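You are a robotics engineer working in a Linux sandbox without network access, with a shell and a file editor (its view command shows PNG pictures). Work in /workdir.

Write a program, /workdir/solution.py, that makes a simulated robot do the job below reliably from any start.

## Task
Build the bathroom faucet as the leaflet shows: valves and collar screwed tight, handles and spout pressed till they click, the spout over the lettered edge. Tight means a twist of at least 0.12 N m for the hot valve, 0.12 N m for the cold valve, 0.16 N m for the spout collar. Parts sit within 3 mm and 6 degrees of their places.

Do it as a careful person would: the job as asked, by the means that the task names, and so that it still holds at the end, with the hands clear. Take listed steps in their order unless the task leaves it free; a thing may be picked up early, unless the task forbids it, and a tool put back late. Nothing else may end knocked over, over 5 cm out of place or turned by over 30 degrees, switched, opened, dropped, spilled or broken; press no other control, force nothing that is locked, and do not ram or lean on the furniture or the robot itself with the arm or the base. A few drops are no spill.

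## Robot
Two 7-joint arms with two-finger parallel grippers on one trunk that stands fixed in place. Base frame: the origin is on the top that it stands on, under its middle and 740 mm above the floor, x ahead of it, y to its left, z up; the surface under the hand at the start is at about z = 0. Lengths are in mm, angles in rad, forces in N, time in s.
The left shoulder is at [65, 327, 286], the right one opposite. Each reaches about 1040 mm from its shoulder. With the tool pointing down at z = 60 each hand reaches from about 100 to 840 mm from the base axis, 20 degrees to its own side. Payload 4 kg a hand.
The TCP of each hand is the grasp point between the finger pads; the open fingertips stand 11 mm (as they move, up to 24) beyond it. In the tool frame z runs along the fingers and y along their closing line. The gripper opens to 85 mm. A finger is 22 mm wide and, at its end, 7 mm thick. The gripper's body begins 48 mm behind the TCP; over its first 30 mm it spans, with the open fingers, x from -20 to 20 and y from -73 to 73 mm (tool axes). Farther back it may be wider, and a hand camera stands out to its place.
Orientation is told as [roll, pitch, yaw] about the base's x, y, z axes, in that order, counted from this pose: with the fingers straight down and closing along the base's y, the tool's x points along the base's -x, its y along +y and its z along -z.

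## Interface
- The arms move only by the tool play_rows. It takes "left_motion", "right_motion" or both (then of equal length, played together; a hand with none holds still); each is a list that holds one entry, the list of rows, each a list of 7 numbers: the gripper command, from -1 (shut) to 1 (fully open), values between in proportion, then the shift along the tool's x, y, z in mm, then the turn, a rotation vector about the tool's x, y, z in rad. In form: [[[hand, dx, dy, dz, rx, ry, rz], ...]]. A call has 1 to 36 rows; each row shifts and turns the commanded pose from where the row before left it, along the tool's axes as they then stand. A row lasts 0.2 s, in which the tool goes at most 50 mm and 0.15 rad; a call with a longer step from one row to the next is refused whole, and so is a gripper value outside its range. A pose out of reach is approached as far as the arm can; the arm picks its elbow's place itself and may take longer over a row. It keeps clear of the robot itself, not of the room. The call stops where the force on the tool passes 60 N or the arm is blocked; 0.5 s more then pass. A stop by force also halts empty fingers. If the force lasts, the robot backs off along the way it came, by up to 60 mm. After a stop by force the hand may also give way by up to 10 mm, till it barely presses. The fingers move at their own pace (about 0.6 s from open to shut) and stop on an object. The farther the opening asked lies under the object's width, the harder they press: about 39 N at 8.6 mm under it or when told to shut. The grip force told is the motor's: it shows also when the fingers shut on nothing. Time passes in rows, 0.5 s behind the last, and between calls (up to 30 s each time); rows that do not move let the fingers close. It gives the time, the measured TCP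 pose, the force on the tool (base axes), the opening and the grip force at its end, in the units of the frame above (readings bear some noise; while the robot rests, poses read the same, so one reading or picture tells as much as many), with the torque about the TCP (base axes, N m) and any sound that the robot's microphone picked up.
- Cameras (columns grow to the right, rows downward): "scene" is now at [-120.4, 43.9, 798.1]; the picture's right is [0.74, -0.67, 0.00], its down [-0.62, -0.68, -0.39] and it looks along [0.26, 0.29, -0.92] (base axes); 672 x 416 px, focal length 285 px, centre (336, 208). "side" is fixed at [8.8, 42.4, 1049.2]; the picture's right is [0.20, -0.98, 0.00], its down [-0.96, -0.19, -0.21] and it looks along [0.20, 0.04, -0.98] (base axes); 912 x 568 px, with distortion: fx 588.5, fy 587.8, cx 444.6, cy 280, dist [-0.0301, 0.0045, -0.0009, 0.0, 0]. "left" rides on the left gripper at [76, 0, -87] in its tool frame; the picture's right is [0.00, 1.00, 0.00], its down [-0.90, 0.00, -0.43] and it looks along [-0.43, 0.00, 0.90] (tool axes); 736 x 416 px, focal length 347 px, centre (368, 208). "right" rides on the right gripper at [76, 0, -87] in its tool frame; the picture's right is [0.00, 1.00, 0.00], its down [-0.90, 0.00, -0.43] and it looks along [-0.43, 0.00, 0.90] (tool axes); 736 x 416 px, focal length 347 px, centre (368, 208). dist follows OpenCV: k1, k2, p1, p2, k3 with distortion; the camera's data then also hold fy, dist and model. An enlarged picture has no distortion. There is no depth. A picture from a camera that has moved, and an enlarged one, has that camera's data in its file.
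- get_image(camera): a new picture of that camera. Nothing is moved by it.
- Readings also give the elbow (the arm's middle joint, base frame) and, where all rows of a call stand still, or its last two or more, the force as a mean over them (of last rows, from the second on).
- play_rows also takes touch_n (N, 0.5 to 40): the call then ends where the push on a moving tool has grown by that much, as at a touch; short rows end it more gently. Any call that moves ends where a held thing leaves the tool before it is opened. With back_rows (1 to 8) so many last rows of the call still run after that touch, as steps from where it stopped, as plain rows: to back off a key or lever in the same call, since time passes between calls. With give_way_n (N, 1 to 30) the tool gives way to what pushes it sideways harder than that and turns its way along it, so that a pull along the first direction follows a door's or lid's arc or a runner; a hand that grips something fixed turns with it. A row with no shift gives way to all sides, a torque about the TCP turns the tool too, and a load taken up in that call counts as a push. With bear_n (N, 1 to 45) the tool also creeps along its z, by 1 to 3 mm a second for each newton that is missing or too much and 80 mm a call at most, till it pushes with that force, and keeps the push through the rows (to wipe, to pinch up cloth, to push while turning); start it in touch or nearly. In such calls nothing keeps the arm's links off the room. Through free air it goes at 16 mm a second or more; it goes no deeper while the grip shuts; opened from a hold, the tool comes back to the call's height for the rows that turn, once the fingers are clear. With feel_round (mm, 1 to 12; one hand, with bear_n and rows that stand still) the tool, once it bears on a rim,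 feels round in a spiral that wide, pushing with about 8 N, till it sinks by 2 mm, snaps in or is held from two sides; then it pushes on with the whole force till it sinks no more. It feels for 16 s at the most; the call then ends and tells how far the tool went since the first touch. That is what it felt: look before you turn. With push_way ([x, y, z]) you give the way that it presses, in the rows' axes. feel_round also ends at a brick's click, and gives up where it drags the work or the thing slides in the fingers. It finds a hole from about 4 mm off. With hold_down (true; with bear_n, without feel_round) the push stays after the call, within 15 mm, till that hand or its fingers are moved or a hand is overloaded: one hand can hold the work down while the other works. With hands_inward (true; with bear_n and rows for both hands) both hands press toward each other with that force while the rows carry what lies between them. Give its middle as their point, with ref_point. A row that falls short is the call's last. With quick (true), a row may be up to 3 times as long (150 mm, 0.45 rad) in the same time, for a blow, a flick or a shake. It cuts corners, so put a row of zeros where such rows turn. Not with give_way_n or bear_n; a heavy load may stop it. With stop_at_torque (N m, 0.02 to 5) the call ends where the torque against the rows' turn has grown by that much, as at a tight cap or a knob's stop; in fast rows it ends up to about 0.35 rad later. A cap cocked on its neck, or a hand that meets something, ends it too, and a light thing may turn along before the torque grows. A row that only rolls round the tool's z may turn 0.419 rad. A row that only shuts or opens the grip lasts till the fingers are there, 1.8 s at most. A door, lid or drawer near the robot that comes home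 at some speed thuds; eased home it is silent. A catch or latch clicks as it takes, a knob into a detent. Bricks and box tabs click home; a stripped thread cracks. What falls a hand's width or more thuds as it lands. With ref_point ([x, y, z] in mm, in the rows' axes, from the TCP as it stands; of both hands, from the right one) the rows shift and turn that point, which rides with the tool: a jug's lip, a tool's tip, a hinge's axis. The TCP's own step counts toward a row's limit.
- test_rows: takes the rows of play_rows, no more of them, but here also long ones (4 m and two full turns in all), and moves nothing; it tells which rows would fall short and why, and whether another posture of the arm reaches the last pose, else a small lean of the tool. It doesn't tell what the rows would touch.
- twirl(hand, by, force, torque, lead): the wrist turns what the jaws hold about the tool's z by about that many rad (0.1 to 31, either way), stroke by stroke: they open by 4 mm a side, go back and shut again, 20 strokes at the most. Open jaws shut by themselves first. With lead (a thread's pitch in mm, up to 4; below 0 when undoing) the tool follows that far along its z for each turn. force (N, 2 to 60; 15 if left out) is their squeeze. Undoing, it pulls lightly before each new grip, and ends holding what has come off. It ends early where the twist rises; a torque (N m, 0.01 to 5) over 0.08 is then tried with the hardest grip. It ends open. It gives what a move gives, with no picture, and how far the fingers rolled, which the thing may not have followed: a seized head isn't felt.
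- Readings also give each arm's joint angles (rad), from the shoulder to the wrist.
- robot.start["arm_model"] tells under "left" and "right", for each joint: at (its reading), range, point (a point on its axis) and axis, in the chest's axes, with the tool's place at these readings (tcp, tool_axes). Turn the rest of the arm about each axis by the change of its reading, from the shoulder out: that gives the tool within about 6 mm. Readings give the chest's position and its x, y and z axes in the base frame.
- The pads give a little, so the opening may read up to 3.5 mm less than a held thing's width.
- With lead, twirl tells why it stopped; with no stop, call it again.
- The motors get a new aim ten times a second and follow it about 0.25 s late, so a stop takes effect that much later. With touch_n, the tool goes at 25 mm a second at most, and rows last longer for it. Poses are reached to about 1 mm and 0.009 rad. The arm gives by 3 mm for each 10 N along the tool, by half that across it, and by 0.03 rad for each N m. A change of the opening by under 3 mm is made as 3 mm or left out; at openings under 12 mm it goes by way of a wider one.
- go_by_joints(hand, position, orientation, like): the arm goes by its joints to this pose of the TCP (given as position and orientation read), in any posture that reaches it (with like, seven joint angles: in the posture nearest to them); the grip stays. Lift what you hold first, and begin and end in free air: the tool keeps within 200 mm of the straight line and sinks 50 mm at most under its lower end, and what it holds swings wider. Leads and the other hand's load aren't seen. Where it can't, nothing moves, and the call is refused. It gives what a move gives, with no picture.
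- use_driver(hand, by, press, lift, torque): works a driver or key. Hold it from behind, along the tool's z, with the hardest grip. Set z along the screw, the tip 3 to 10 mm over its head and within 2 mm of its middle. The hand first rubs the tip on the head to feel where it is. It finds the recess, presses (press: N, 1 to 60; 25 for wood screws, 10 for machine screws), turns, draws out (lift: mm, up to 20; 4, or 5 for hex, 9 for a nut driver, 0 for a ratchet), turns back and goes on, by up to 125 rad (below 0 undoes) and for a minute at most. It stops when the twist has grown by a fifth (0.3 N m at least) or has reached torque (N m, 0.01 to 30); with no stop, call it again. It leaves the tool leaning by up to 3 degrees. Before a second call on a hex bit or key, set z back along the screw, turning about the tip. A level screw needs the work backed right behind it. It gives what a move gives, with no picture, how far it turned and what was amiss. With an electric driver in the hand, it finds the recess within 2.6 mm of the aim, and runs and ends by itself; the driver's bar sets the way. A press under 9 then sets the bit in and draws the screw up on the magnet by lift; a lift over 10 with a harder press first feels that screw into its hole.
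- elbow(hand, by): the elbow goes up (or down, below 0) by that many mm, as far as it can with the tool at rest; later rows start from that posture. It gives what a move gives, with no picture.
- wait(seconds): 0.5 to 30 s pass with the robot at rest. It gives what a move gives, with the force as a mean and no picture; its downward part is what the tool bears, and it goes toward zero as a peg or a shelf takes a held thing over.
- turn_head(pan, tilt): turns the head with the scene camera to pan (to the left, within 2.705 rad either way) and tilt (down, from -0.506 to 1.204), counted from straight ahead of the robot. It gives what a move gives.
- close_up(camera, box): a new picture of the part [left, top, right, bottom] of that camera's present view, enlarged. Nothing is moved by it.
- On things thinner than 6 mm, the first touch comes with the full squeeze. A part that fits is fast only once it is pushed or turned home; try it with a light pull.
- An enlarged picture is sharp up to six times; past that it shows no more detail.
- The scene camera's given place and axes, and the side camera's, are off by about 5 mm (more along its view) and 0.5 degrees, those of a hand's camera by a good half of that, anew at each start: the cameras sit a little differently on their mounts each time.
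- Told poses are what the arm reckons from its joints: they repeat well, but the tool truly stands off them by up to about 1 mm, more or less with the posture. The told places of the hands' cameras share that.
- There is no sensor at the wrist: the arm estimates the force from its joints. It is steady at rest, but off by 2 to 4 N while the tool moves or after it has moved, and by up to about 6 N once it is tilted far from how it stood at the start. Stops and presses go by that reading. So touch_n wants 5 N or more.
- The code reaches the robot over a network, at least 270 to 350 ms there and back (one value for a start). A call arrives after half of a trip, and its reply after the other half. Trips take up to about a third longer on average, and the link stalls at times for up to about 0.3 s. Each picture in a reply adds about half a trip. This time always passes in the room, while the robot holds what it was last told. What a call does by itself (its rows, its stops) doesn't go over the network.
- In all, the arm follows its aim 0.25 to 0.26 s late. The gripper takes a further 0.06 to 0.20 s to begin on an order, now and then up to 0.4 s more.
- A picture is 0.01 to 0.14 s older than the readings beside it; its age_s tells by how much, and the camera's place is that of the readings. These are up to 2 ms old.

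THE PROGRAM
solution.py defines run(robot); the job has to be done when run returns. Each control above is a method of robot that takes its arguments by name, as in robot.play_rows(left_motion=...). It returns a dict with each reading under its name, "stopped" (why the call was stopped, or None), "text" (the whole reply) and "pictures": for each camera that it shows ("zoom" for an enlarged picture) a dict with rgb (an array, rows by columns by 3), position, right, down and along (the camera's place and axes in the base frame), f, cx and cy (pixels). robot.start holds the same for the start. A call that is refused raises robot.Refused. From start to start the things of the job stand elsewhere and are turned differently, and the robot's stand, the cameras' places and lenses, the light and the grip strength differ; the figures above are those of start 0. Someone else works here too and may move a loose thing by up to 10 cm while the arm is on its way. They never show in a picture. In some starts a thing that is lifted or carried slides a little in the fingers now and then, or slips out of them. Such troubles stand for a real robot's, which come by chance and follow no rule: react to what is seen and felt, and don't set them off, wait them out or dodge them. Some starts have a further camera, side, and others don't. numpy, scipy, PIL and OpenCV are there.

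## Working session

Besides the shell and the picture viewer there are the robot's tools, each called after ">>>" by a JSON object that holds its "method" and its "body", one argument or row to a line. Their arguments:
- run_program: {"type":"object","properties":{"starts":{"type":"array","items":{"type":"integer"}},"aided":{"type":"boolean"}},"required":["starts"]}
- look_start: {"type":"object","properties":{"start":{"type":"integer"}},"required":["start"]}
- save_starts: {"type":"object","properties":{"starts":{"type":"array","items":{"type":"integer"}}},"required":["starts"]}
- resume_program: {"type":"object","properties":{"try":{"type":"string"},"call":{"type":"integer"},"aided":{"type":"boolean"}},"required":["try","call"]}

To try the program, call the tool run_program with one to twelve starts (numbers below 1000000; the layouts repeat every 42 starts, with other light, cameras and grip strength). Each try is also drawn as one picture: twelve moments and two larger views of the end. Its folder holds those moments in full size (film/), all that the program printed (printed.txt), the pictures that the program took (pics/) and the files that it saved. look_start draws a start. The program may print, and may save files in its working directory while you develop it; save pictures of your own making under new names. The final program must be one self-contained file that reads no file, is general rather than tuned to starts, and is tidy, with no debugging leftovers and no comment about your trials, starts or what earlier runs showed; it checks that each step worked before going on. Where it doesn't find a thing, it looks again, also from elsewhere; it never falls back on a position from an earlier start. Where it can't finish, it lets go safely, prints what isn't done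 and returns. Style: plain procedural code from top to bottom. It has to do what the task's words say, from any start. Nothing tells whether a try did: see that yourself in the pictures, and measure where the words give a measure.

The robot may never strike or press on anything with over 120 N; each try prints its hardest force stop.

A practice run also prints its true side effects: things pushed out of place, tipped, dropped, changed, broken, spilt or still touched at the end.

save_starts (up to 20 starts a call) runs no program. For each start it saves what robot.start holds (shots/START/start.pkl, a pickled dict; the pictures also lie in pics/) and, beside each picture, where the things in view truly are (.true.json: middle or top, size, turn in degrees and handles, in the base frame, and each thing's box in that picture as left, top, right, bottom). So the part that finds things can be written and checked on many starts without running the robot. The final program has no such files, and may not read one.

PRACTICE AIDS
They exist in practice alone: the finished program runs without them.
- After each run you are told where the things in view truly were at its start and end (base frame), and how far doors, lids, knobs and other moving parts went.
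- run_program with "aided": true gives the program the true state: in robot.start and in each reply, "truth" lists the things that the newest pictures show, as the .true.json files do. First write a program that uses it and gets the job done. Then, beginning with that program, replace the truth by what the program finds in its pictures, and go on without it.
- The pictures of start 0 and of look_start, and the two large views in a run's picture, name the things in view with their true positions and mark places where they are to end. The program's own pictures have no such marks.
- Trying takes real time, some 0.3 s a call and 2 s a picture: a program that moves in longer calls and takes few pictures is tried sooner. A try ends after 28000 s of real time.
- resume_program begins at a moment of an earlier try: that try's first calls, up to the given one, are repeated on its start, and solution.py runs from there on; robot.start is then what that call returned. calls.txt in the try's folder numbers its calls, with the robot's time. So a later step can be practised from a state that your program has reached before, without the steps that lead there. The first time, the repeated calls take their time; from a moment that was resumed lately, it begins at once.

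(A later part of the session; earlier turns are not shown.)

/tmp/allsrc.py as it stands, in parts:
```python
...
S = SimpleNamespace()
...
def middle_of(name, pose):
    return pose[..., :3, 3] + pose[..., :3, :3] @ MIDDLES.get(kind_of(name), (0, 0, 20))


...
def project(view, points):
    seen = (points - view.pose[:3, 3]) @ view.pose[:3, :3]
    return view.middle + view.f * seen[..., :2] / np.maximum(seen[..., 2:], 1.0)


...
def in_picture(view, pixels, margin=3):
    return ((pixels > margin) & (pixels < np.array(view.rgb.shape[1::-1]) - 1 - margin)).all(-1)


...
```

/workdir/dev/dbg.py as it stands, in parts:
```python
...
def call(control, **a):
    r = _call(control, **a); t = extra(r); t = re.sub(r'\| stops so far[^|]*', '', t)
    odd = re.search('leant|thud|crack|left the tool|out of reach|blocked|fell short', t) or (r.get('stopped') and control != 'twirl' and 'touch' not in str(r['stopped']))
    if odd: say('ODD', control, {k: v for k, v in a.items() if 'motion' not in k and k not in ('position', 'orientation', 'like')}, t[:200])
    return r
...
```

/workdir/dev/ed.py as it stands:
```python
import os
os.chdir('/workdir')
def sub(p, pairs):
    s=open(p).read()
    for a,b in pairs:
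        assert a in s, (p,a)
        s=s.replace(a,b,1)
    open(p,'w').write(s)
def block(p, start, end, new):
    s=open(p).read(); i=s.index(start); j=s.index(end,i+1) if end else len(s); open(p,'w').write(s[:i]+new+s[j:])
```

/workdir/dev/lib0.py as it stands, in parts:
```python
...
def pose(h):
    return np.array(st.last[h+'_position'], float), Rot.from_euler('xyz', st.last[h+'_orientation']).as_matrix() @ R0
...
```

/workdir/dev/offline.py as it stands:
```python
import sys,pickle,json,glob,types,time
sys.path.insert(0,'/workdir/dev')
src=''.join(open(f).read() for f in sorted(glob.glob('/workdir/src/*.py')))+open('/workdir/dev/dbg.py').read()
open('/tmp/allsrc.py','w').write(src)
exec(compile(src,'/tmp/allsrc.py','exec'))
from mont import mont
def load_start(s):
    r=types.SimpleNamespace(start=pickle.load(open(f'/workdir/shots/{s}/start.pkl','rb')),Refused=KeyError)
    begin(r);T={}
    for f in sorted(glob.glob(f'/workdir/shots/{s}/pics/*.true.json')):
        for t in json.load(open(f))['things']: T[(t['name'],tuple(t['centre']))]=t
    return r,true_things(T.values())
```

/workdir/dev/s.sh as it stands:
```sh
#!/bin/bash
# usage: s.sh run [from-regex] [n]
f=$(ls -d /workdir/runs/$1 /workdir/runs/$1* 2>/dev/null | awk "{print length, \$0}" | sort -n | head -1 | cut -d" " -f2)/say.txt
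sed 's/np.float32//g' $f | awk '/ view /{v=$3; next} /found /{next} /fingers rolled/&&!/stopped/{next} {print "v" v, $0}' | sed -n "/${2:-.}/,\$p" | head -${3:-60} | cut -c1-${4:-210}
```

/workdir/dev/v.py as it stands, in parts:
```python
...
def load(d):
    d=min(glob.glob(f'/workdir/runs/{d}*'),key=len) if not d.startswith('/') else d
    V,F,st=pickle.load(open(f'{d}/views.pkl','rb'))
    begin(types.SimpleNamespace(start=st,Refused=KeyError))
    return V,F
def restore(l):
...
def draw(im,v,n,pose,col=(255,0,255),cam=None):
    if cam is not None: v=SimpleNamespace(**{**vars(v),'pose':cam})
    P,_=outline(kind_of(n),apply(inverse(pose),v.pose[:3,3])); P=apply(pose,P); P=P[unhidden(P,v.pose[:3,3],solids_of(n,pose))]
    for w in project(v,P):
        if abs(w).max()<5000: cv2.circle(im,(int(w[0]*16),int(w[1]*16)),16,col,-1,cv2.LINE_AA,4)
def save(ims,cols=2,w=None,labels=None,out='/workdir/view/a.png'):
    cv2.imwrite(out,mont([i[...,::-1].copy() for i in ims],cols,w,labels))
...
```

>>> {"method": "run_program", "body": {
  "starts": [0,1,3,4,5,18,21,30]
}}

```text
start 0: the program ran to its end; ended at 1197 s after 465 calls; force stops 0; side effects: none; picture: runs/024_start0/film.png
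truly, at the start (base frame, mm): valve cover middle [117.0, 139.0, 19.0], turned -64.0 degrees; valve cover middle [291.0, 535.0, 19.0], turned -70.0 degrees; plug rod middle [270.0, -76.0, 41.0], turned -79.0 degrees; hot valve middle [363.0, 355.0, 12.0], turned -28.0 degrees; hot faucet handle middle [166.0, -127.0, 13.0], turned -179.0 degrees; cold faucet handle middle [334.0, 183.0, 13.0], turned 41.0 degrees; spout collar middle [282.0, 412.0, 13.0], turned 43.0 degrees; faucet spout middle [221.0, -9.0, 80.0], turned -79.0 degrees; leaflet middle [528.0, 207.0, 133.0], turned -90.0 degrees; spout block middle [263.0, -37.0, 17.0], turned -79.0 degrees; valve block middle [162.0, 465.0, 10.0], turned -90.0 degrees
truly, at the end (base frame, mm): valve cover middle [202.0, 306.0, 57.0], turned -79.0 degrees; valve cover middle [202.0, 155.0, 57.0], turned -160.0 degrees; plug rod middle [240.0, 230.0, 74.0], turned -65.0 degrees; hot valve middle [202.0, 305.0, 66.0], turned -150.0 degrees; hot faucet handle middle [202.0, 305.0, 90.0], turned -44.0 degrees; cold faucet handle middle [202.0, 155.0, 90.0], turned 55.0 degrees; spout collar middle [202.0, 230.0, 52.0], turned 14.0 degrees; faucet spout middle [168.0, 231.0, 111.0], turned -91.0 degrees
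The faucet is built.

start 1: the program ran to its end; ended at 1103 s after 428 calls; force stops 1, the hardest at 60 N; side effects: none; picture: runs/024_start1/film.png
truly, at the start (base frame, mm): valve cover middle [129.0, 128.0, 19.0], turned 120.0 degrees; valve cover middle [443.0, 292.0, 19.0], turned -29.0 degrees; plug rod middle [446.0, -174.0, 41.0], turned -70.0 degrees; hot valve middle [426.0, 358.0, 12.0], turned -94.0 degrees; hot faucet handle middle [386.0, 117.0, 13.0], turned -105.0 degrees; cold valve middle [150.0, 286.0, 12.0], turned -23.0 degrees; cold faucet handle middle [150.0, -107.0, 13.0], turned -143.0 degrees; spout collar middle [410.0, 211.0, 13.0], turned 176.0 degrees; faucet spout middle [387.0, -115.0, 80.0], turned -70.0 degrees; spout block middle [433.0, -136.0, 17.0], turned -70.0 degrees; valve block middle [262.0, 315.0, 10.0], turned -90.0 degrees; leaflet middle [657.0, 17.0, 133.0], turned -89.0 degrees
truly, at the end (base frame, mm): valve cover middle [303.0, 5.0, 57.0], turned 104.0 degrees; valve cover middle [302.0, 155.0, 57.0], turned -59.0 degrees; plug rod middle [340.0, 80.0, 74.0], turned -116.0 degrees; hot valve middle [302.0, 155.0, 66.0], turned -134.0 degrees; hot faucet handle middle [302.0, 155.0, 90.0], turned -134.0 degrees; cold valve middle [302.0, 5.0, 66.0], turned 166.0 degrees; cold faucet handle middle [302.0, 5.0, 90.0], turned -128.0 degrees; spout collar middle [302.0, 80.0, 52.0], turned 177.0 degrees; faucet spout middle [268.0, 80.0, 111.0], turned -90.0 degrees
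The faucet is built.

start 3: the program ran to its end; ended at 1572 s after 611 calls; force stops 0; side effects: none; picture: runs/024_start3/film.png
truly, at the start (base frame, mm): valve cover middle [141.0, 129.0, 19.0], turned -169.0 degrees; valve cover middle [221.0, 76.0, 19.0], turned 176.0 degrees; plug rod middle [658.0, -24.0, 41.0], turned -22.0 degrees; hot valve middle [271.0, -180.0, 12.0], turned -2.0 degrees; hot faucet handle middle [381.0, 131.0, 13.0], turned 160.0 degrees; cold valve middle [65.0, 105.0, 12.0], turned -32.0 degrees; cold faucet handle middle [741.0, -164.0, 13.0], turned -138.0 degrees; spout collar middle [137.0, -15.0, 13.0], turned 57.0 degrees; faucet spout middle [575.0, -29.0, 80.0], turned -22.0 degrees; leaflet middle [446.0, 295.0, 133.0], turned -7.0 degrees; spout block middle [621.0, -9.0, 17.0], turned -22.0 degrees; valve block middle [135.0, -88.0, 10.0], turned 0.0 degrees
truly, at the end (base frame, mm): valve cover middle [445.0, -48.0, 57.0], turned 145.0 degrees; valve cover middle [295.0, -48.0, 57.0], turned 146.0 degrees; plug rod middle [658.0, -24.0, 41.0], turned -22.0 degrees; hot valve middle [295.0, -48.0, 66.0], turned 108.0 degrees; hot faucet handle middle [295.0, -48.0, 90.0], turned 145.0 degrees; cold valve middle [445.0, -48.0, 66.0], turned -144.0 degrees; cold faucet handle middle [445.0, -48.0, 90.0], turned -122.0 degrees; spout collar middle [370.0, -48.0, 52.0], turned 148.0 degrees; faucet spout middle [575.0, -29.0, 80.0], turned -22.0 degrees
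hot valve: the left arm took another posture
hot valve: no free way for the left arm
cold valve: the right arm took another posture
rod: no hand can get at the rod
rod: no hand can get at the rod
rod: no hand can get at the rod
rod: no hand can get at the rod
rod: no hand can get at the rod
rod: no hand can get at the rod
Stopped: the rod could not be fitted. Not done: rod, spout.

start 4: the program ran to its end; ended at 1509 s after 549 calls; force stops 0; side effects: none; picture: runs/024_start4/film.png
truly, at the start (base frame, mm): valve cover middle [435.0, 84.0, 19.0], turned 12.0 degrees; valve cover middle [193.0, 123.0, 19.0], turned 151.0 degrees; plug rod middle [762.0, -9.0, 41.0], turned -18.0 degrees; hot valve middle [591.0, 108.0, 12.0], turned -64.0 degrees; hot faucet handle middle [447.0, -189.0, 13.0], turned -56.0 degrees; cold valve middle [221.0, 42.0, 12.0], turned -2.0 degrees; cold faucet handle middle [737.0, -193.0, 13.0], turned -73.0 degrees; spout collar middle [372.0, -179.0, 13.0], turned -160.0 degrees; faucet spout middle [679.0, -20.0, 80.0], turned -18.0 degrees; leaflet middle [578.0, 264.0, 133.0], turned 4.0 degrees; valve block middle [235.0, -88.0, 10.0], turned 0.0 degrees; spout block middle [723.0, 3.0, 17.0], turned -18.0 degrees
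truly, at the end (base frame, mm): valve cover middle [395.0, -48.0, 57.0], turned 12.0 degrees; valve cover middle [545.0, -48.0, 57.0], turned 106.0 degrees; plug rod middle [762.0, -9.0, 41.0], turned -18.0 degrees; hot valve middle [395.0, -48.0, 66.0], turned -28.0 degrees; hot faucet handle middle [395.0, -48.0, 90.0], turned -26.0 degrees; cold valve middle [545.0, -48.0, 66.0], turned 2.0 degrees; cold faucet handle middle [545.0, -48.0, 90.0], turned -58.0 degrees; spout collar middle [470.0, -48.0, 52.0], turned -145.0 degrees; faucet spout middle [679.0, -20.0, 80.0], turned -18.0 degrees
rod: the jaws missed the rod
Stopped: the rod could not be fitted. Not done: rod, spout.

start 5: the program ran to its end; ended at 1496 s after 541 calls; force stops 0; side effects: none; picture: runs/024_start5/film.png
truly, at the start (base frame, mm): valve cover middle [150.0, 177.0, 19.0], turned 151.0 degrees; valve cover middle [414.0, 307.0, 19.0], turned 145.0 degrees; plug rod middle [293.0, -84.0, 41.0], turned -85.0 degrees; hot valve middle [377.0, 155.0, 18.0], turned -94.0 degrees; hot faucet handle middle [435.0, 80.0, 13.0], turned 15.0 degrees; cold valve middle [144.0, 308.0, 12.0], turned 151.0 degrees; cold faucet handle middle [64.0, 186.0, 13.0], turned -38.0 degrees; spout collar middle [443.0, 488.0, 13.0], turned 102.0 degrees; faucet spout middle [251.0, -13.0, 80.0], turned -85.0 degrees; spout block middle [290.0, -45.0, 17.0], turned -85.0 degrees; leaflet middle [613.0, 229.0, 133.0], turned -97.0 degrees; valve block middle [262.0, 415.0, 10.0], turned -90.0 degrees
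truly, at the end (base frame, mm): valve cover middle [302.0, 255.0, 57.0], turned 121.0 degrees; valve cover middle [302.0, 104.0, 57.0], turned 100.0 degrees; plug rod middle [340.0, 180.0, 74.0], turned -85.0 degrees; hot valve middle [302.0, 255.0, 66.0], turned -131.0 degrees; hot faucet handle middle [302.0, 255.0, 90.0], turned 30.0 degrees; cold valve middle [302.0, 105.0, 66.0], turned 106.0 degrees; cold faucet handle middle [302.0, 105.0, 90.0], turned -68.0 degrees; spout collar middle [302.0, 180.0, 52.0], turned 13.0 degrees; faucet spout middle [268.0, 180.0, 111.0], turned -90.0 degrees
rod: the rod is not to be found
The faucet is built.

start 18: the program ran to its end; ended at 1134 s after 438 calls; force stops 0; side effects: none; picture: runs/024_start18/film.png
truly, at the start (base frame, mm): valve cover middle [43.0, 237.0, 19.0], turned 17.0 degrees; valve cover middle [311.0, 512.0, 19.0], turned 89.0 degrees; plug rod middle [164.0, -36.0, 41.0], turned -122.0 degrees; hot valve middle [282.0, 394.0, 12.0], turned -122.0 degrees; hot faucet handle middle [321.0, 117.0, 13.0], turned 101.0 degrees; cold valve middle [305.0, 230.0, 12.0], turned 43.0 degrees; cold faucet handle middle [308.0, 47.0, 13.0], turned 106.0 degrees; spout collar middle [69.0, 453.0, 13.0], turned -142.0 degrees; faucet spout middle [173.0, 47.0, 80.0], turned -122.0 degrees; leaflet middle [539.0, 166.0, 133.0], turned -90.0 degrees; spout block middle [185.0, -2.0, 17.0], turned -122.0 degrees; valve block middle [162.0, 465.0, 10.0], turned -90.0 degrees
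truly, at the end (base frame, mm): valve cover middle [202.0, 306.0, 57.0], turned 2.0 degrees; valve cover middle [202.0, 155.0, 57.0], turned 0.0 degrees; plug rod middle [240.0, 230.0, 74.0], turned -77.0 degrees; hot valve middle [202.0, 305.0, 66.0], turned -131.0 degrees; hot faucet handle middle [202.0, 305.0, 90.0], turned 115.0 degrees; cold valve middle [202.0, 155.0, 66.0], turned 30.0 degrees; cold faucet handle middle [202.0, 155.0, 90.0], turned 120.0 degrees; spout collar middle [202.0, 230.0, 52.0], turned -141.0 degrees; faucet spout middle [168.0, 230.0, 111.0], turned -90.0 degrees
The faucet is built.

start 21: the program ran to its end; ended at 1100 s after 418 calls; force stops 0; side effects: none; picture: runs/024_start21/film.png
truly, at the start (base frame, mm): valve cover middle [367.0, 584.0, 19.0], turned 121.0 degrees; valve cover middle [245.0, 612.0, 19.0], turned 4.0 degrees; plug rod middle [310.0, -81.0, 41.0], turned -117.0 degrees; hot valve middle [11.0, 433.0, 12.0], turned -98.0 degrees; hot faucet handle middle [9.0, 199.0, 13.0], turned 29.0 degrees; cold valve middle [264.0, 83.0, 12.0], turned 109.0 degrees; cold faucet handle middle [116.0, -36.0, 13.0], turned -60.0 degrees; spout collar middle [338.0, 304.0, 13.0], turned -112.0 degrees; faucet spout middle [312.0, 3.0, 80.0], turned -117.0 degrees; spout block middle [328.0, -45.0, 17.0], turned -117.0 degrees; leaflet middle [519.0, 260.0, 133.0], turned -92.0 degrees; valve block middle [212.0, 465.0, 10.0], turned -90.0 degrees
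truly, at the end (base frame, mm): valve cover middle [251.0, 305.0, 57.0], turned 91.0 degrees; valve cover middle [252.0, 155.0, 57.0], turned -85.0 degrees; plug rod middle [290.0, 230.0, 74.0], turned -88.0 degrees; hot valve middle [252.0, 305.0, 66.0], turned -90.0 degrees; hot faucet handle middle [252.0, 305.0, 90.0], turned 14.0 degrees; cold valve middle [252.0, 155.0, 66.0], turned -134.0 degrees; cold faucet handle middle [252.0, 155.0, 90.0], turned -90.0 degrees; spout collar middle [252.0, 230.0, 52.0], turned -124.0 degrees; faucet spout middle [218.0, 231.0, 111.0], turned -91.0 degrees
The faucet is built.

start 30: the program ran to its end; ended at 1090 s after 405 calls; force stops 0; side effects: none; picture: runs/024_start30/film.png
truly, at the start (base frame, mm): valve cover middle [385.0, 369.0, 19.0], turned -60.0 degrees; valve cover middle [56.0, 130.0, 19.0], turned 74.0 degrees; plug rod middle [337.0, -334.0, 41.0], turned -98.0 degrees; hot valve middle [522.0, 157.0, 12.0], turned 11.0 degrees; hot faucet handle middle [234.0, -176.0, 13.0], turned -4.0 degrees; cold valve middle [219.0, 41.0, 12.0], turned 146.0 degrees; cold faucet handle middle [104.0, -225.0, 13.0], turned -11.0 degrees; spout collar middle [140.0, 62.0, 13.0], turned -62.0 degrees; faucet spout middle [312.0, -255.0, 80.0], turned -98.0 degrees; leaflet middle [608.0, -134.0, 133.0], turned -80.0 degrees; spout block middle [343.0, -294.0, 17.0], turned -98.0 degrees; valve block middle [262.0, 215.0, 10.0], turned -90.0 degrees
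truly, at the end (base frame, mm): valve cover middle [303.0, -95.0, 57.0], turned -120.0 degrees; valve cover middle [302.0, 55.0, 57.0], turned 44.0 degrees; plug rod middle [341.0, -20.0, 74.0], turned -53.0 degrees; hot valve middle [302.0, 55.0, 66.0], turned 151.0 degrees; hot faucet handle middle [302.0, 55.0, 90.0], turned -19.0 degrees; cold valve middle [302.0, -95.0, 66.0], turned -27.0 degrees; cold faucet handle middle [302.0, -95.0, 90.0], turned -12.0 degrees; spout collar middle [302.0, -20.0, 52.0], turned -91.0 degrees; faucet spout middle [268.0, -20.0, 111.0], turned -90.0 degrees
The faucet is built.
```

```bash
cd /workdir; for s in 0 1 3 4 5 18 21 30; do echo == $s; dev/s.sh 024_start$s . 900 200 | grep -E "ODD|NOT CAL|survey|another|calibrated" | cut -c1-190| head -12; done; dev/s.sh 024_start3 ' rod .[0-9 ]' 14 140;  dev/s.sh 024_start4 ' rod .[0-9 ]' 14 140
```

```text
== 0
v17 60 calibrated left 4 0.68687415 [0.47 1.11 1.61] [0.19 5.36 2.16] [202.1 230.2   0. ] z[   0.    0. 1000.] y-0.01 [-5.66  4.93  0.2 ]
v21 104 calibrated right 4 0.515997 [-0.18  0.7   2.59] [-0.2  -0.48 -0.3 ] [201.5 230.6   0. ] z[   0.    0. 1000.] y-0.01 [-0.6   0.35  0.  ]
v22 121 survey [] [-369.03 -702.6   476.56  693.07]
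v26 167 ODD play_rows {'touch_n': 6} stopped in row 1 (right hand): the force on the tool changed by as much as was asked; the commanded pose now lies on the row's line, as far along as the 
v31 371 ODD play_rows {'touch_n': 6} stopped in row 1 (left hand): the force on the tool changed by as much as was asked; the commanded pose now lies on the row's line, as far along as the t
v39 419 ODD play_rows {'touch_n': 6} stopped in row 1 (left hand): the force on the tool changed by as much as was asked; the commanded pose now lies on the row's line, as far along as the t
v45 465 ODD play_rows {'touch_n': 6} stopped in row 1 (right hand): the force on the tool changed by as much as was asked; the commanded pose now lies on the row's line, as far along as the 
v52 699 ODD play_rows {'touch_n': 6} stopped in row 1 (right hand): the force on the tool changed by as much as was asked; the commanded pose now lies on the row's line, as far along as the 
v59 902 ODD play_rows {'touch_n': 6} stopped in row 2 (right hand): the force on the tool changed by as much as was asked; the commanded pose now lies on the row's line, as far along as the 
v66 946 ODD play_rows {'touch_n': 6} stopped in row 2 (left hand): the force on the tool changed by as much as was asked; the commanded pose now lies on the row's line, as far along as the t
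v71 998 ODD play_rows {'touch_n': 6} stopped in row 1 (left hand): the force on the tool changed by as much as was asked; the commanded pose now lies on the row's line, as far along as the t
v78 1056 ODD play_rows {'touch_n': 6} stopped in row 1 (right hand): the force on the tool changed by as much as was asked; the commanded pose now lies on the row's line, as far along as the
== 1
v9 56 calibrated left 4 0.7127927 [ 0.38 -2.53  1.63] [-0.51  0.34  0.26] [301.3  80.6   0. ] z[   0.    0. 1000.] y-0.00 [ 2.31 -0.76 -0.94]
v13 98 calibrated right 4 0.725818 [-1.41  1.54  5.37] [-0.5  -0.54 -0.24] [302.   80.1   0. ] z[   0.    0. 1000.] y-0.01 [ 0.71 -0.57  0.  ]
v13 98 survey [] [-372.43 -700.74  475.91  699.28]
v17 132 ODD play_rows {'touch_n': 6} stopped in row 1 (right hand): the force on the tool changed by as much as was asked; the commanded pose now lies on the row's line, as far along as the 
v22 320 ODD play_rows {'touch_n': 6} stopped in row 1 (right hand): the force on the tool changed by as much as was asked; the commanded pose now lies on the row's line, as far along as the 
v22 322 ODD play_rows {'bear_n': 7} stops so far: 1, the hardest at 60 N | stopped in row 8 (right hand): the force on the tool passed its limit at 60 N (the readings are from after the stop
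v26 337 ODD play_rows {'touch_n': 6} stops so far: 1, the hardest at 60 N | stopped in row 1 (right hand): the force on the tool changed by as much as was asked; the commanded pose now lies 
v30 382 ODD play_rows {'touch_n': 6} stops so far: 1, the hardest at 60 N | stopped in row 1 (left hand): the force on the tool changed by as much as was asked; the commanded pose now lies o
v34 431 ODD play_rows {'touch_n': 6} stops so far: 1, the hardest at 60 N | stopped in row 1 (left hand): the force on the tool changed by as much as was asked; the commanded pose now lies o
v36 438 ODD play_rows {'touch_n': 6} stops so far: 1, the hardest at 60 N | stopped in row 1 (left hand): the force on the tool changed by as much as was asked; the commanded pose now lies o
v36 444 ODD play_rows {'bear_n': 8, 'feel_round': 4, 'push_way': [0.8360259786005204, 0.0038407976573776037, 0.5486764177348951]} the left tool went since the first touch: [-0.3, 0.4, 0.1] |
v36 446 ODD play_rows {'touch_n': 6} stops so far: 1, the hardest at 60 N | stopped in row 1 (left hand): the force on the tool changed by as much as was asked; the commanded pose now lies o
== 3
v20 65 calibrated left 4 0.6884938 [-0.38 -0.75 -0.1 ] [-1.77 -2.4  -1.57] [369.8 -49.3   0. ] z[   0.    0. 1000.] y1.57 [-4.62 -1.63 -0.41]
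v24 105 calibrated right 4 0.6912254 [ 0.68 -1.91  2.48] [-3.16  1.55  1.2 ] [370.  -47.9   0. ] z[   0.    0. 1000.] y1.57 [0.2  1.34 0.  ]
v29 199 survey ['rod'] [-385.07 -724.8   484.06  633.19]
v31 240 TROUBLE hot valve the left arm took another posture
v31 273 ODD play_rows {'touch_n': 6} stopped in row 1 (left hand): the force on the tool changed by as much as was asked; the commanded pose now lies on the row's line, as far along as the t
v35 356 ODD play_rows {'touch_n': 6} stopped in row 1 (left hand): the force on the tool changed by as much as was asked; the commanded pose now lies on the row's line, as far along as the t
v40 564 ODD play_rows {'touch_n': 6} stopped in row 1 (right hand): the force on the tool changed by as much as was asked; the commanded pose now lies on the row's line, as far along as the 
v40 580 TROUBLE cold valve the right arm took another posture
v44 627 ODD play_rows {'touch_n': 6} stopped in row 1 (right hand): the force on the tool changed by as much as was asked; the commanded pose now lies on the row's line, as far along as the 
v51 836 ODD play_rows {'touch_n': 6} stopped in row 1 (left hand): the force on the tool changed by as much as was asked; the commanded pose now lies on the row's line, as far along as the t
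v58 1038 ODD play_rows {'touch_n': 6} stopped in row 2 (right hand): the force on the tool changed by as much as was asked; the commanded pose now lies on the row's line, as far along as the
v63 1065 ODD play_rows {'touch_n': 6} stopped in row 2 (right hand): the force on the tool changed by as much as was asked; the commanded pose now lies on the row's line, as far along as the
== 4
v20 70 calibrated left 4 0.6634951 [ 0.6   2.21 -5.44] [-3.87  1.05  0.29] [468.2 -49.    0. ] z[   0.    0. 1000.] y1.57 [ 3.24 -1.22  0.28]
v24 113 calibrated right 4 0.69466215 [ 2.27 -0.19 -4.41] [ 2.91 -2.69 -1.42] [469.7 -49.2   0. ] z[   0.    0. 1000.] y1.57 [ 1.54 -0.15  0.  ]
v29 138 survey ['rod'] [-368.52 -697.85  474.56  695.71]
v33 178 ODD play_rows {'touch_n': 6} stopped in row 1 (left hand): the force on the tool changed by as much as was asked; the commanded pose now lies on the row's line, as far along as the t
v35 186 ODD play_rows {'touch_n': 6} stopped in row 1 (left hand): the force on the tool changed by as much as was asked; the commanded pose now lies on the row's line, as far along as the t
v37 193 ODD play_rows {'touch_n': 6} stopped in row 1 (left hand): the force on the tool changed by as much as was asked; the commanded pose now lies on the row's line, as far along as the t
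v48 481 ODD play_rows {'touch_n': 6} stopped in row 1 (left hand): the force on the tool changed by as much as was asked; the commanded pose now lies on the row's line, as far along as the t
v55 690 ODD play_rows {'touch_n': 6} stopped in row 1 (left hand): the force on the tool changed by as much as was asked; the commanded pose now lies on the row's line, as far along as the t
v62 894 ODD play_rows {'touch_n': 6} stopped in row 2 (right hand): the force on the tool changed by as much as was asked; the commanded pose now lies on the row's line, as far along as the 
v67 923 ODD play_rows {'touch_n': 6} stopped in row 2 (right hand): the force on the tool changed by as much as was asked; the commanded pose now lies on the row's line, as far along as the 
v72 951 ODD play_rows {'touch_n': 6} stopped in row 1 (right hand): the force on the tool changed by as much as was asked; the commanded pose now lies on the row's line, as far along as the 
v79 997 ODD play_rows {'touch_n': 6} stopped in row 1 (right hand): the force on the tool changed by as much as was asked; the commanded pose now lies on the row's line, as far along as the 
== 5
v16 66 calibrated left 3 0.7061859 [ 1.45  1.24 -4.68] [ 2.74 -0.75  0.73] [301.9 180.5   0. ] z[   0.    0. 1000.] y0.01 [-3.8   1.87 -0.53]
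v20 109 calibrated right 4 0.6928621 [-1.22 -0.04 -4.34] [-4.42 -0.84 -0.6 ] [301.8 179.4   0. ] z[   0.    0. 1000.] y0.00 [-0.14 -1.08  0.  ]
v25 152 survey ['rod'] [-369.31 -698.03  476.01  699.11]
v27 171 ODD play_rows {'touch_n': 6} stopped in row 1 (right hand): the force on the tool changed by as much as was asked; the commanded pose now lies on the row's line, as far along as the 
v33 208 ODD play_rows {'touch_n': 6} stopped in row 1 (right hand): the force on the tool changed by as much as was asked; the commanded pose now lies on the row's line, as far along as the 
v38 403 ODD play_rows {'touch_n': 6} stopped in row 1 (right hand): the force on the tool changed by as much as was asked; the commanded pose now lies on the row's line, as far along as the 
v42 423 ODD play_rows {'touch_n': 6} stopped in row 1 (right hand): the force on the tool changed by as much as was asked; the commanded pose now lies on the row's line, as far along as the 
v46 442 ODD play_rows {'touch_n': 6} stopped in row 1 (right hand): the force on the tool changed by as much as was asked; the commanded pose now lies on the row's line, as far along as the 
v52 489 ODD play_rows {'touch_n': 6} stopped in row 1 (left hand): the force on the tool changed by as much as was asked; the commanded pose now lies on the row's line, as far along as the t
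v59 718 ODD play_rows {'touch_n': 6} stopped in row 1 (left hand): the force on the tool changed by as much as was asked; the commanded pose now lies on the row's line, as far along as the t
v66 929 ODD play_rows {'touch_n': 6} stopped in row 2 (right hand): the force on the tool changed by as much as was asked; the commanded pose now lies on the row's line, as far along as the 
v71 967 ODD play_rows {'touch_n': 6} stopped in row 2 (left hand): the force on the tool changed by as much as was asked; the commanded pose now lies on the row's line, as far along as the t
== 18
v17 48 calibrated left 4 0.6964908 [-2.23 -4.42  1.79] [ 1.68 -6.6  -3.13] [201.6 230.1   0. ] z[   0.    0. 1000.] y-0.00 [-1.52 12.37  0.5 ]
v21 89 calibrated right 4 0.6768216 [-0.27 -0.69  0.24] [2.43 2.28 1.54] [202. 231.   0.] z[   0.    0. 1000.] y-0.00 [0.42 0.91 0.  ]
v22 106 survey [] [-364.99 -693.29  467.23  680.01]
v24 133 ODD play_rows {'touch_n': 6} stopped in row 1 (left hand): the force on the tool changed by as much as was asked; the commanded pose now lies on the row's line, as far along as the t
v30 169 ODD play_rows {'touch_n': 6} stopped in row 1 (left hand): the force on the tool changed by as much as was asked; the commanded pose now lies on the row's line, as far along as the t
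v30 176 ODD play_rows {'bear_n': 8, 'feel_round': 4, 'push_way': [0.7937805820880202, 0.0024328104394322203, 0.6081993661073396]} the left tool went since the first touch: [-3.4, 1.2, -5.5] 
v30 178 ODD play_rows {'touch_n': 6} stopped in row 1 (left hand): the force on the tool changed by as much as was asked; the commanded pose now lies on the row's line, as far along as the t
v41 434 ODD play_rows {'touch_n': 6} stopped in row 1 (right hand): the force on the tool changed by as much as was asked; the commanded pose now lies on the row's line, as far along as the 
v46 651 ODD play_rows {'touch_n': 6} stopped in row 1 (left hand): the force on the tool changed by as much as was asked; the commanded pose now lies on the row's line, as far along as the t
v50 687 ODD play_rows {'touch_n': 6} stopped in row 1 (right hand): the force on the tool changed by as much as was asked; the commanded pose now lies on the row's line, as far along as the 
v57 904 ODD play_rows {'touch_n': 6} stopped in row 2 (right hand): the force on the tool changed by as much as was asked; the commanded pose now lies on the row's line, as far along as the 
v62 944 ODD play_rows {'touch_n': 6} stopped in row 2 (left hand): the force on the tool changed by as much as was asked; the commanded pose now lies on the row's line, as far along as the t
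== 21
v17 54 calibrated left 4 0.7156769 [-1.72  0.61  5.81] [-4.58 -0.75 -0.77] [251.8 229.6   0. ] z[   0.    0. 1000.] y0.01 [ 0.43 -2.23 -0.49]
v21 98 calibrated right 4 0.68014663 [ 1.82 -0.05 -2.28] [-3.2  -0.97 -0.95] [251.5 231.1   0. ] z[   0.    0. 1000.] y-0.00 [-0.36  1.52  0.  ]
v22 110 survey [] [-369.81 -701.12  475.63  700.53]
v26 154 ODD play_rows {'touch_n': 6} stopped in row 1 (left hand): the force on the tool changed by as much as was asked; the commanded pose now lies on the row's line, as far along as the t
v31 355 ODD play_rows {'touch_n': 6} stopped in row 1 (right hand): the force on the tool changed by as much as was asked; the commanded pose now lies on the row's line, as far along as the 
v35 395 ODD play_rows {'touch_n': 6} stopped in row 1 (right hand): the force on the tool changed by as much as was asked; the commanded pose now lies on the row's line, as far along as the 
v39 432 ODD play_rows {'touch_n': 6} stopped in row 1 (right hand): the force on the tool changed by as much as was asked; the commanded pose now lies on the row's line, as far along as the 
v46 632 ODD play_rows {'touch_n': 6} stopped in row 1 (right hand): the force on the tool changed by as much as was asked; the commanded pose now lies on the row's line, as far along as the 
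v53 837 ODD play_rows {'touch_n': 6} stopped in row 2 (left hand): the force on the tool changed by as much as was asked; the commanded pose now lies on the row's line, as far along as the t
v58 868 ODD play_rows {'touch_n': 6} stopped in row 2 (left hand): the force on the tool changed by as much as was asked; the commanded pose now lies on the row's line, as far along as the t
v63 922 ODD play_rows {'touch_n': 6} stopped in row 1 (right hand): the force on the tool changed by as much as was asked; the commanded pose now lies on the row's line, as far along as the 
v65 932 ODD play_rows {'touch_n': 6} stopped in row 1 (right hand): the force on the tool changed by as much as was asked; the commanded pose now lies on the row's line, as far along as the 
== 30
v12 60 calibrated left 4 0.6789932 [-3.85 -1.51 -1.22] [ 1.65  0.69 -0.43] [302.  -20.6   0. ] z[   0.    0. 1000.] y-0.00 [ 9.09  9.97 -0.11]
v16 102 calibrated right 4 0.68709475 [ 1.66  0.33 -2.8 ] [-5.51  2.77  1.96] [301.9 -19.4   0. ] z[   0.    0. 1000.] y-0.00 [-0.06  1.21  0.  ]
v16 102 survey [] [-369.77 -701.22  465.02  686.64]
v18 152 ODD play_rows {'touch_n': 6} stopped in row 1 (left hand): the force on the tool changed by as much as was asked; the commanded pose now lies on the row's line, as far along as the t
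v22 188 ODD play_rows {'touch_n': 6} stopped in row 1 (left hand): the force on the tool changed by as much as was asked; the commanded pose now lies on the row's line, as far along as the t
v27 376 ODD play_rows {'touch_n': 6} stopped in row 1 (right hand): the force on the tool changed by as much as was asked; the commanded pose now lies on the row's line, as far along as the 
v33 418 ODD play_rows {'touch_n': 6} stopped in row 1 (right hand): the force on the tool changed by as much as was asked; the commanded pose now lies on the row's line, as far along as the 
v40 634 ODD play_rows {'touch_n': 6} stopped in row 1 (right hand): the force on the tool changed by as much as was asked; the commanded pose now lies on the row's line, as far along as the 
v47 848 ODD play_rows {'touch_n': 6} stopped in row 2 (right hand): the force on the tool changed by as much as was asked; the commanded pose now lies on the row's line, as far along as the 
v52 889 ODD play_rows {'touch_n': 6} stopped in row 2 (left hand): the force on the tool changed by as much as was asked; the commanded pose now lies on the row's line, as far along as the t
v57 918 ODD play_rows {'touch_n': 6} stopped in row 1 (left hand): the force on the tool changed by as much as was asked; the commanded pose now lies on the row's line, as far along as the t
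v64 963 ODD play_rows {'touch_n': 6} stopped in row 1 (left hand): the force on the tool changed by as much as was asked; the commanded pose now lies on the row's line, as far along as the t
v85 1181 rod [236.7 229.9   2.3] z[ 987. -139.   80.] y-0.14 None
v85 1181   drag right [ 11.65 -43.47   0.  ] 0
v87 1196 rod [298.9 218.2   2.7] z[-993.   86.   80.] y3.05 ('right', 0.26, False)
v89 1203 rod [227.4 293.7   2.8] z[ 139. -987.   80.] y-1.43 ('left', 0.79, True)
v91 1218 rod [297.1 217.2   1.7] z[-993.   90.   80.] y3.05 None
v91 1218   drag right [ -0. -45.   0.] 0
v93 1243 ODD play_rows {'touch_n': 6} stopped in row 1 (right hand): the force on the tool changed by as much as was asked; the commanded po
v95 1249 rod [297.5 234.    1.2] z[-995.   61.   80.] y3.08 None
v95 1249   drag right [ -0. -45.   0.] 0
v99 1266     track rod [0.] 0.0 [-0.   -0.06 -0.  ] [ 0.  0. -0.]
v103 1285 rod [273.9 -10.9  69.7] z[ 940.   49. -338.] y-2.82 None
v103 1285   drag left [ 0. 45.  0.] 0
v105 1302     track rod [0.09 0.13 0.13 0.17 0.1  0.12] 0.17 [  7.89 -11.05   1.53] [ 0.    0.   -0.03]
v106 1312     track rod [0.24 0.26 0.34 0.21 0.39 0.37] 0.42 [-1.21  0.24 -1.14] [-0.   -0.02 -0.  ]
v88 1030 rod [577.2 168.3   1.8] z[-993.  -89.   80.] y-3.05 ('right', 0.79, True)
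v90 1056 rod [530.7 168.9  -2.4] z[-913.   68.  402.] y-2.51 ('right', 0.79, True)
v92 1062 rod [500.6 185.2   1.3] z[-997.   -5.   80.] y-3.14 ('right', 0.79, True)
v94 1066 rod [461.8 190.4   1.8] z[-997.   11.   80.] y3.13 ('right', 0.79, True)
v96 1071 rod [426.  192.1   2.4] z[-997.   19.   80.] y3.12 ('right', -0.79, True)
v98 1085     track rod [0.18 0.23 0.34 0.19 0.21 0.36] 0.38 [ 8.44  4.22 -0.71] [ 0.    0.   -0.03]
v99 1094 rod [449.1 191.6   2.2] z[997.  -5.  80.] y-0.00 ('left', 0.52, True)
v101 1110 rod [488.  191.5   2.6] z[997. -22.  80.] y-0.02 ('left', 0.52, True)
v103 1116 rod [526.5 191.6   2.8] z[997. -21.  80.] y-0.02 ('left', 0, False)
v105 1130 rod [563.7 189.6   1.6] z[997. -23.  80.] y-0.02 ('left', 0, False)
v107 1144 rod [638.  188.9   1.8] z[-997.    5.   80.] y3.14 ('right', 0.79, True)
v109 1167 rod [570.4 196.4   1.4] z[997. -20.  80.] y-0.02 ('left', 0, False)
v111 1183 rod [613.  199.7   1.8] z[997. -24.  80.] y-0.02 ('left', 0, False)
v113 1190   seen [617.4 199.    2.3] z[997.  -2.  80.] y-0.00 off [4.53 0.02]
```

```bash
cd /workdir; sed -i "s/and 'touch' not in str(r\['stopped'\]))/and 'as was asked' not in t)/; s/t = re.sub(r'\\\\| stops so far\[^|\]\*', '', t)/t = re.sub(r'stops so far[^|]*', '', t)/" dev/dbg.py; grep -n "odd =\|stops so far" dev/dbg.py; cd dev; cat > g5.py <<'E'
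import sys
from v import *
ims=[];lab=[]
for run in ('024_start3','024_start4','024_start5'):
    s=int(run.split('start')[1]); _,T=load_start(s); V,F=load(run); n=0
    p=middle_of('rod',T['rod'])
    for k,l in enumerate(V):
        f=[f for f in F if f['n']==k and f['name']=='rod' and 'quality' in f]
        v=restore(l); px=project(v,p)
        if in_picture(v,px,20) and (p-v.pose[:3,3])@v.pose[:3,2]>0 and (k<32 or f) and 'spout block' in S.things and n<6 and (v.f/np.linalg.norm(p-v.pose[:3,3])>.6):
            im=v.rgb.copy()
            if f: draw(im,v,'rod',f[0]['pose'])
            r=int(75*v.f/np.linalg.norm(p-v.pose[:3,3])); c=cv2.getRectSubPix(im,(2*r,2*r),tuple(map(float,px))); ims.append(cv2.resize(c,(300,300),interpolation=cv2.INTER_CUBIC)); lab.append(f"{s} {k} {f[0]['quality']:.2f}" if f else f'{s} {k} -'); n+=1
save(ims,6,300,lab)
E
python3 g5.py
```

```text
50:    r = _call(control, **a); t = extra(r); t = re.sub(r'stops so far[^|]*', '', t)
51:    odd = re.search('leant|thud|crack|left the tool|out of reach|blocked|fell short', t) or (r.get('stopped') and control != 'twirl' and 'as was asked' not in t)
```

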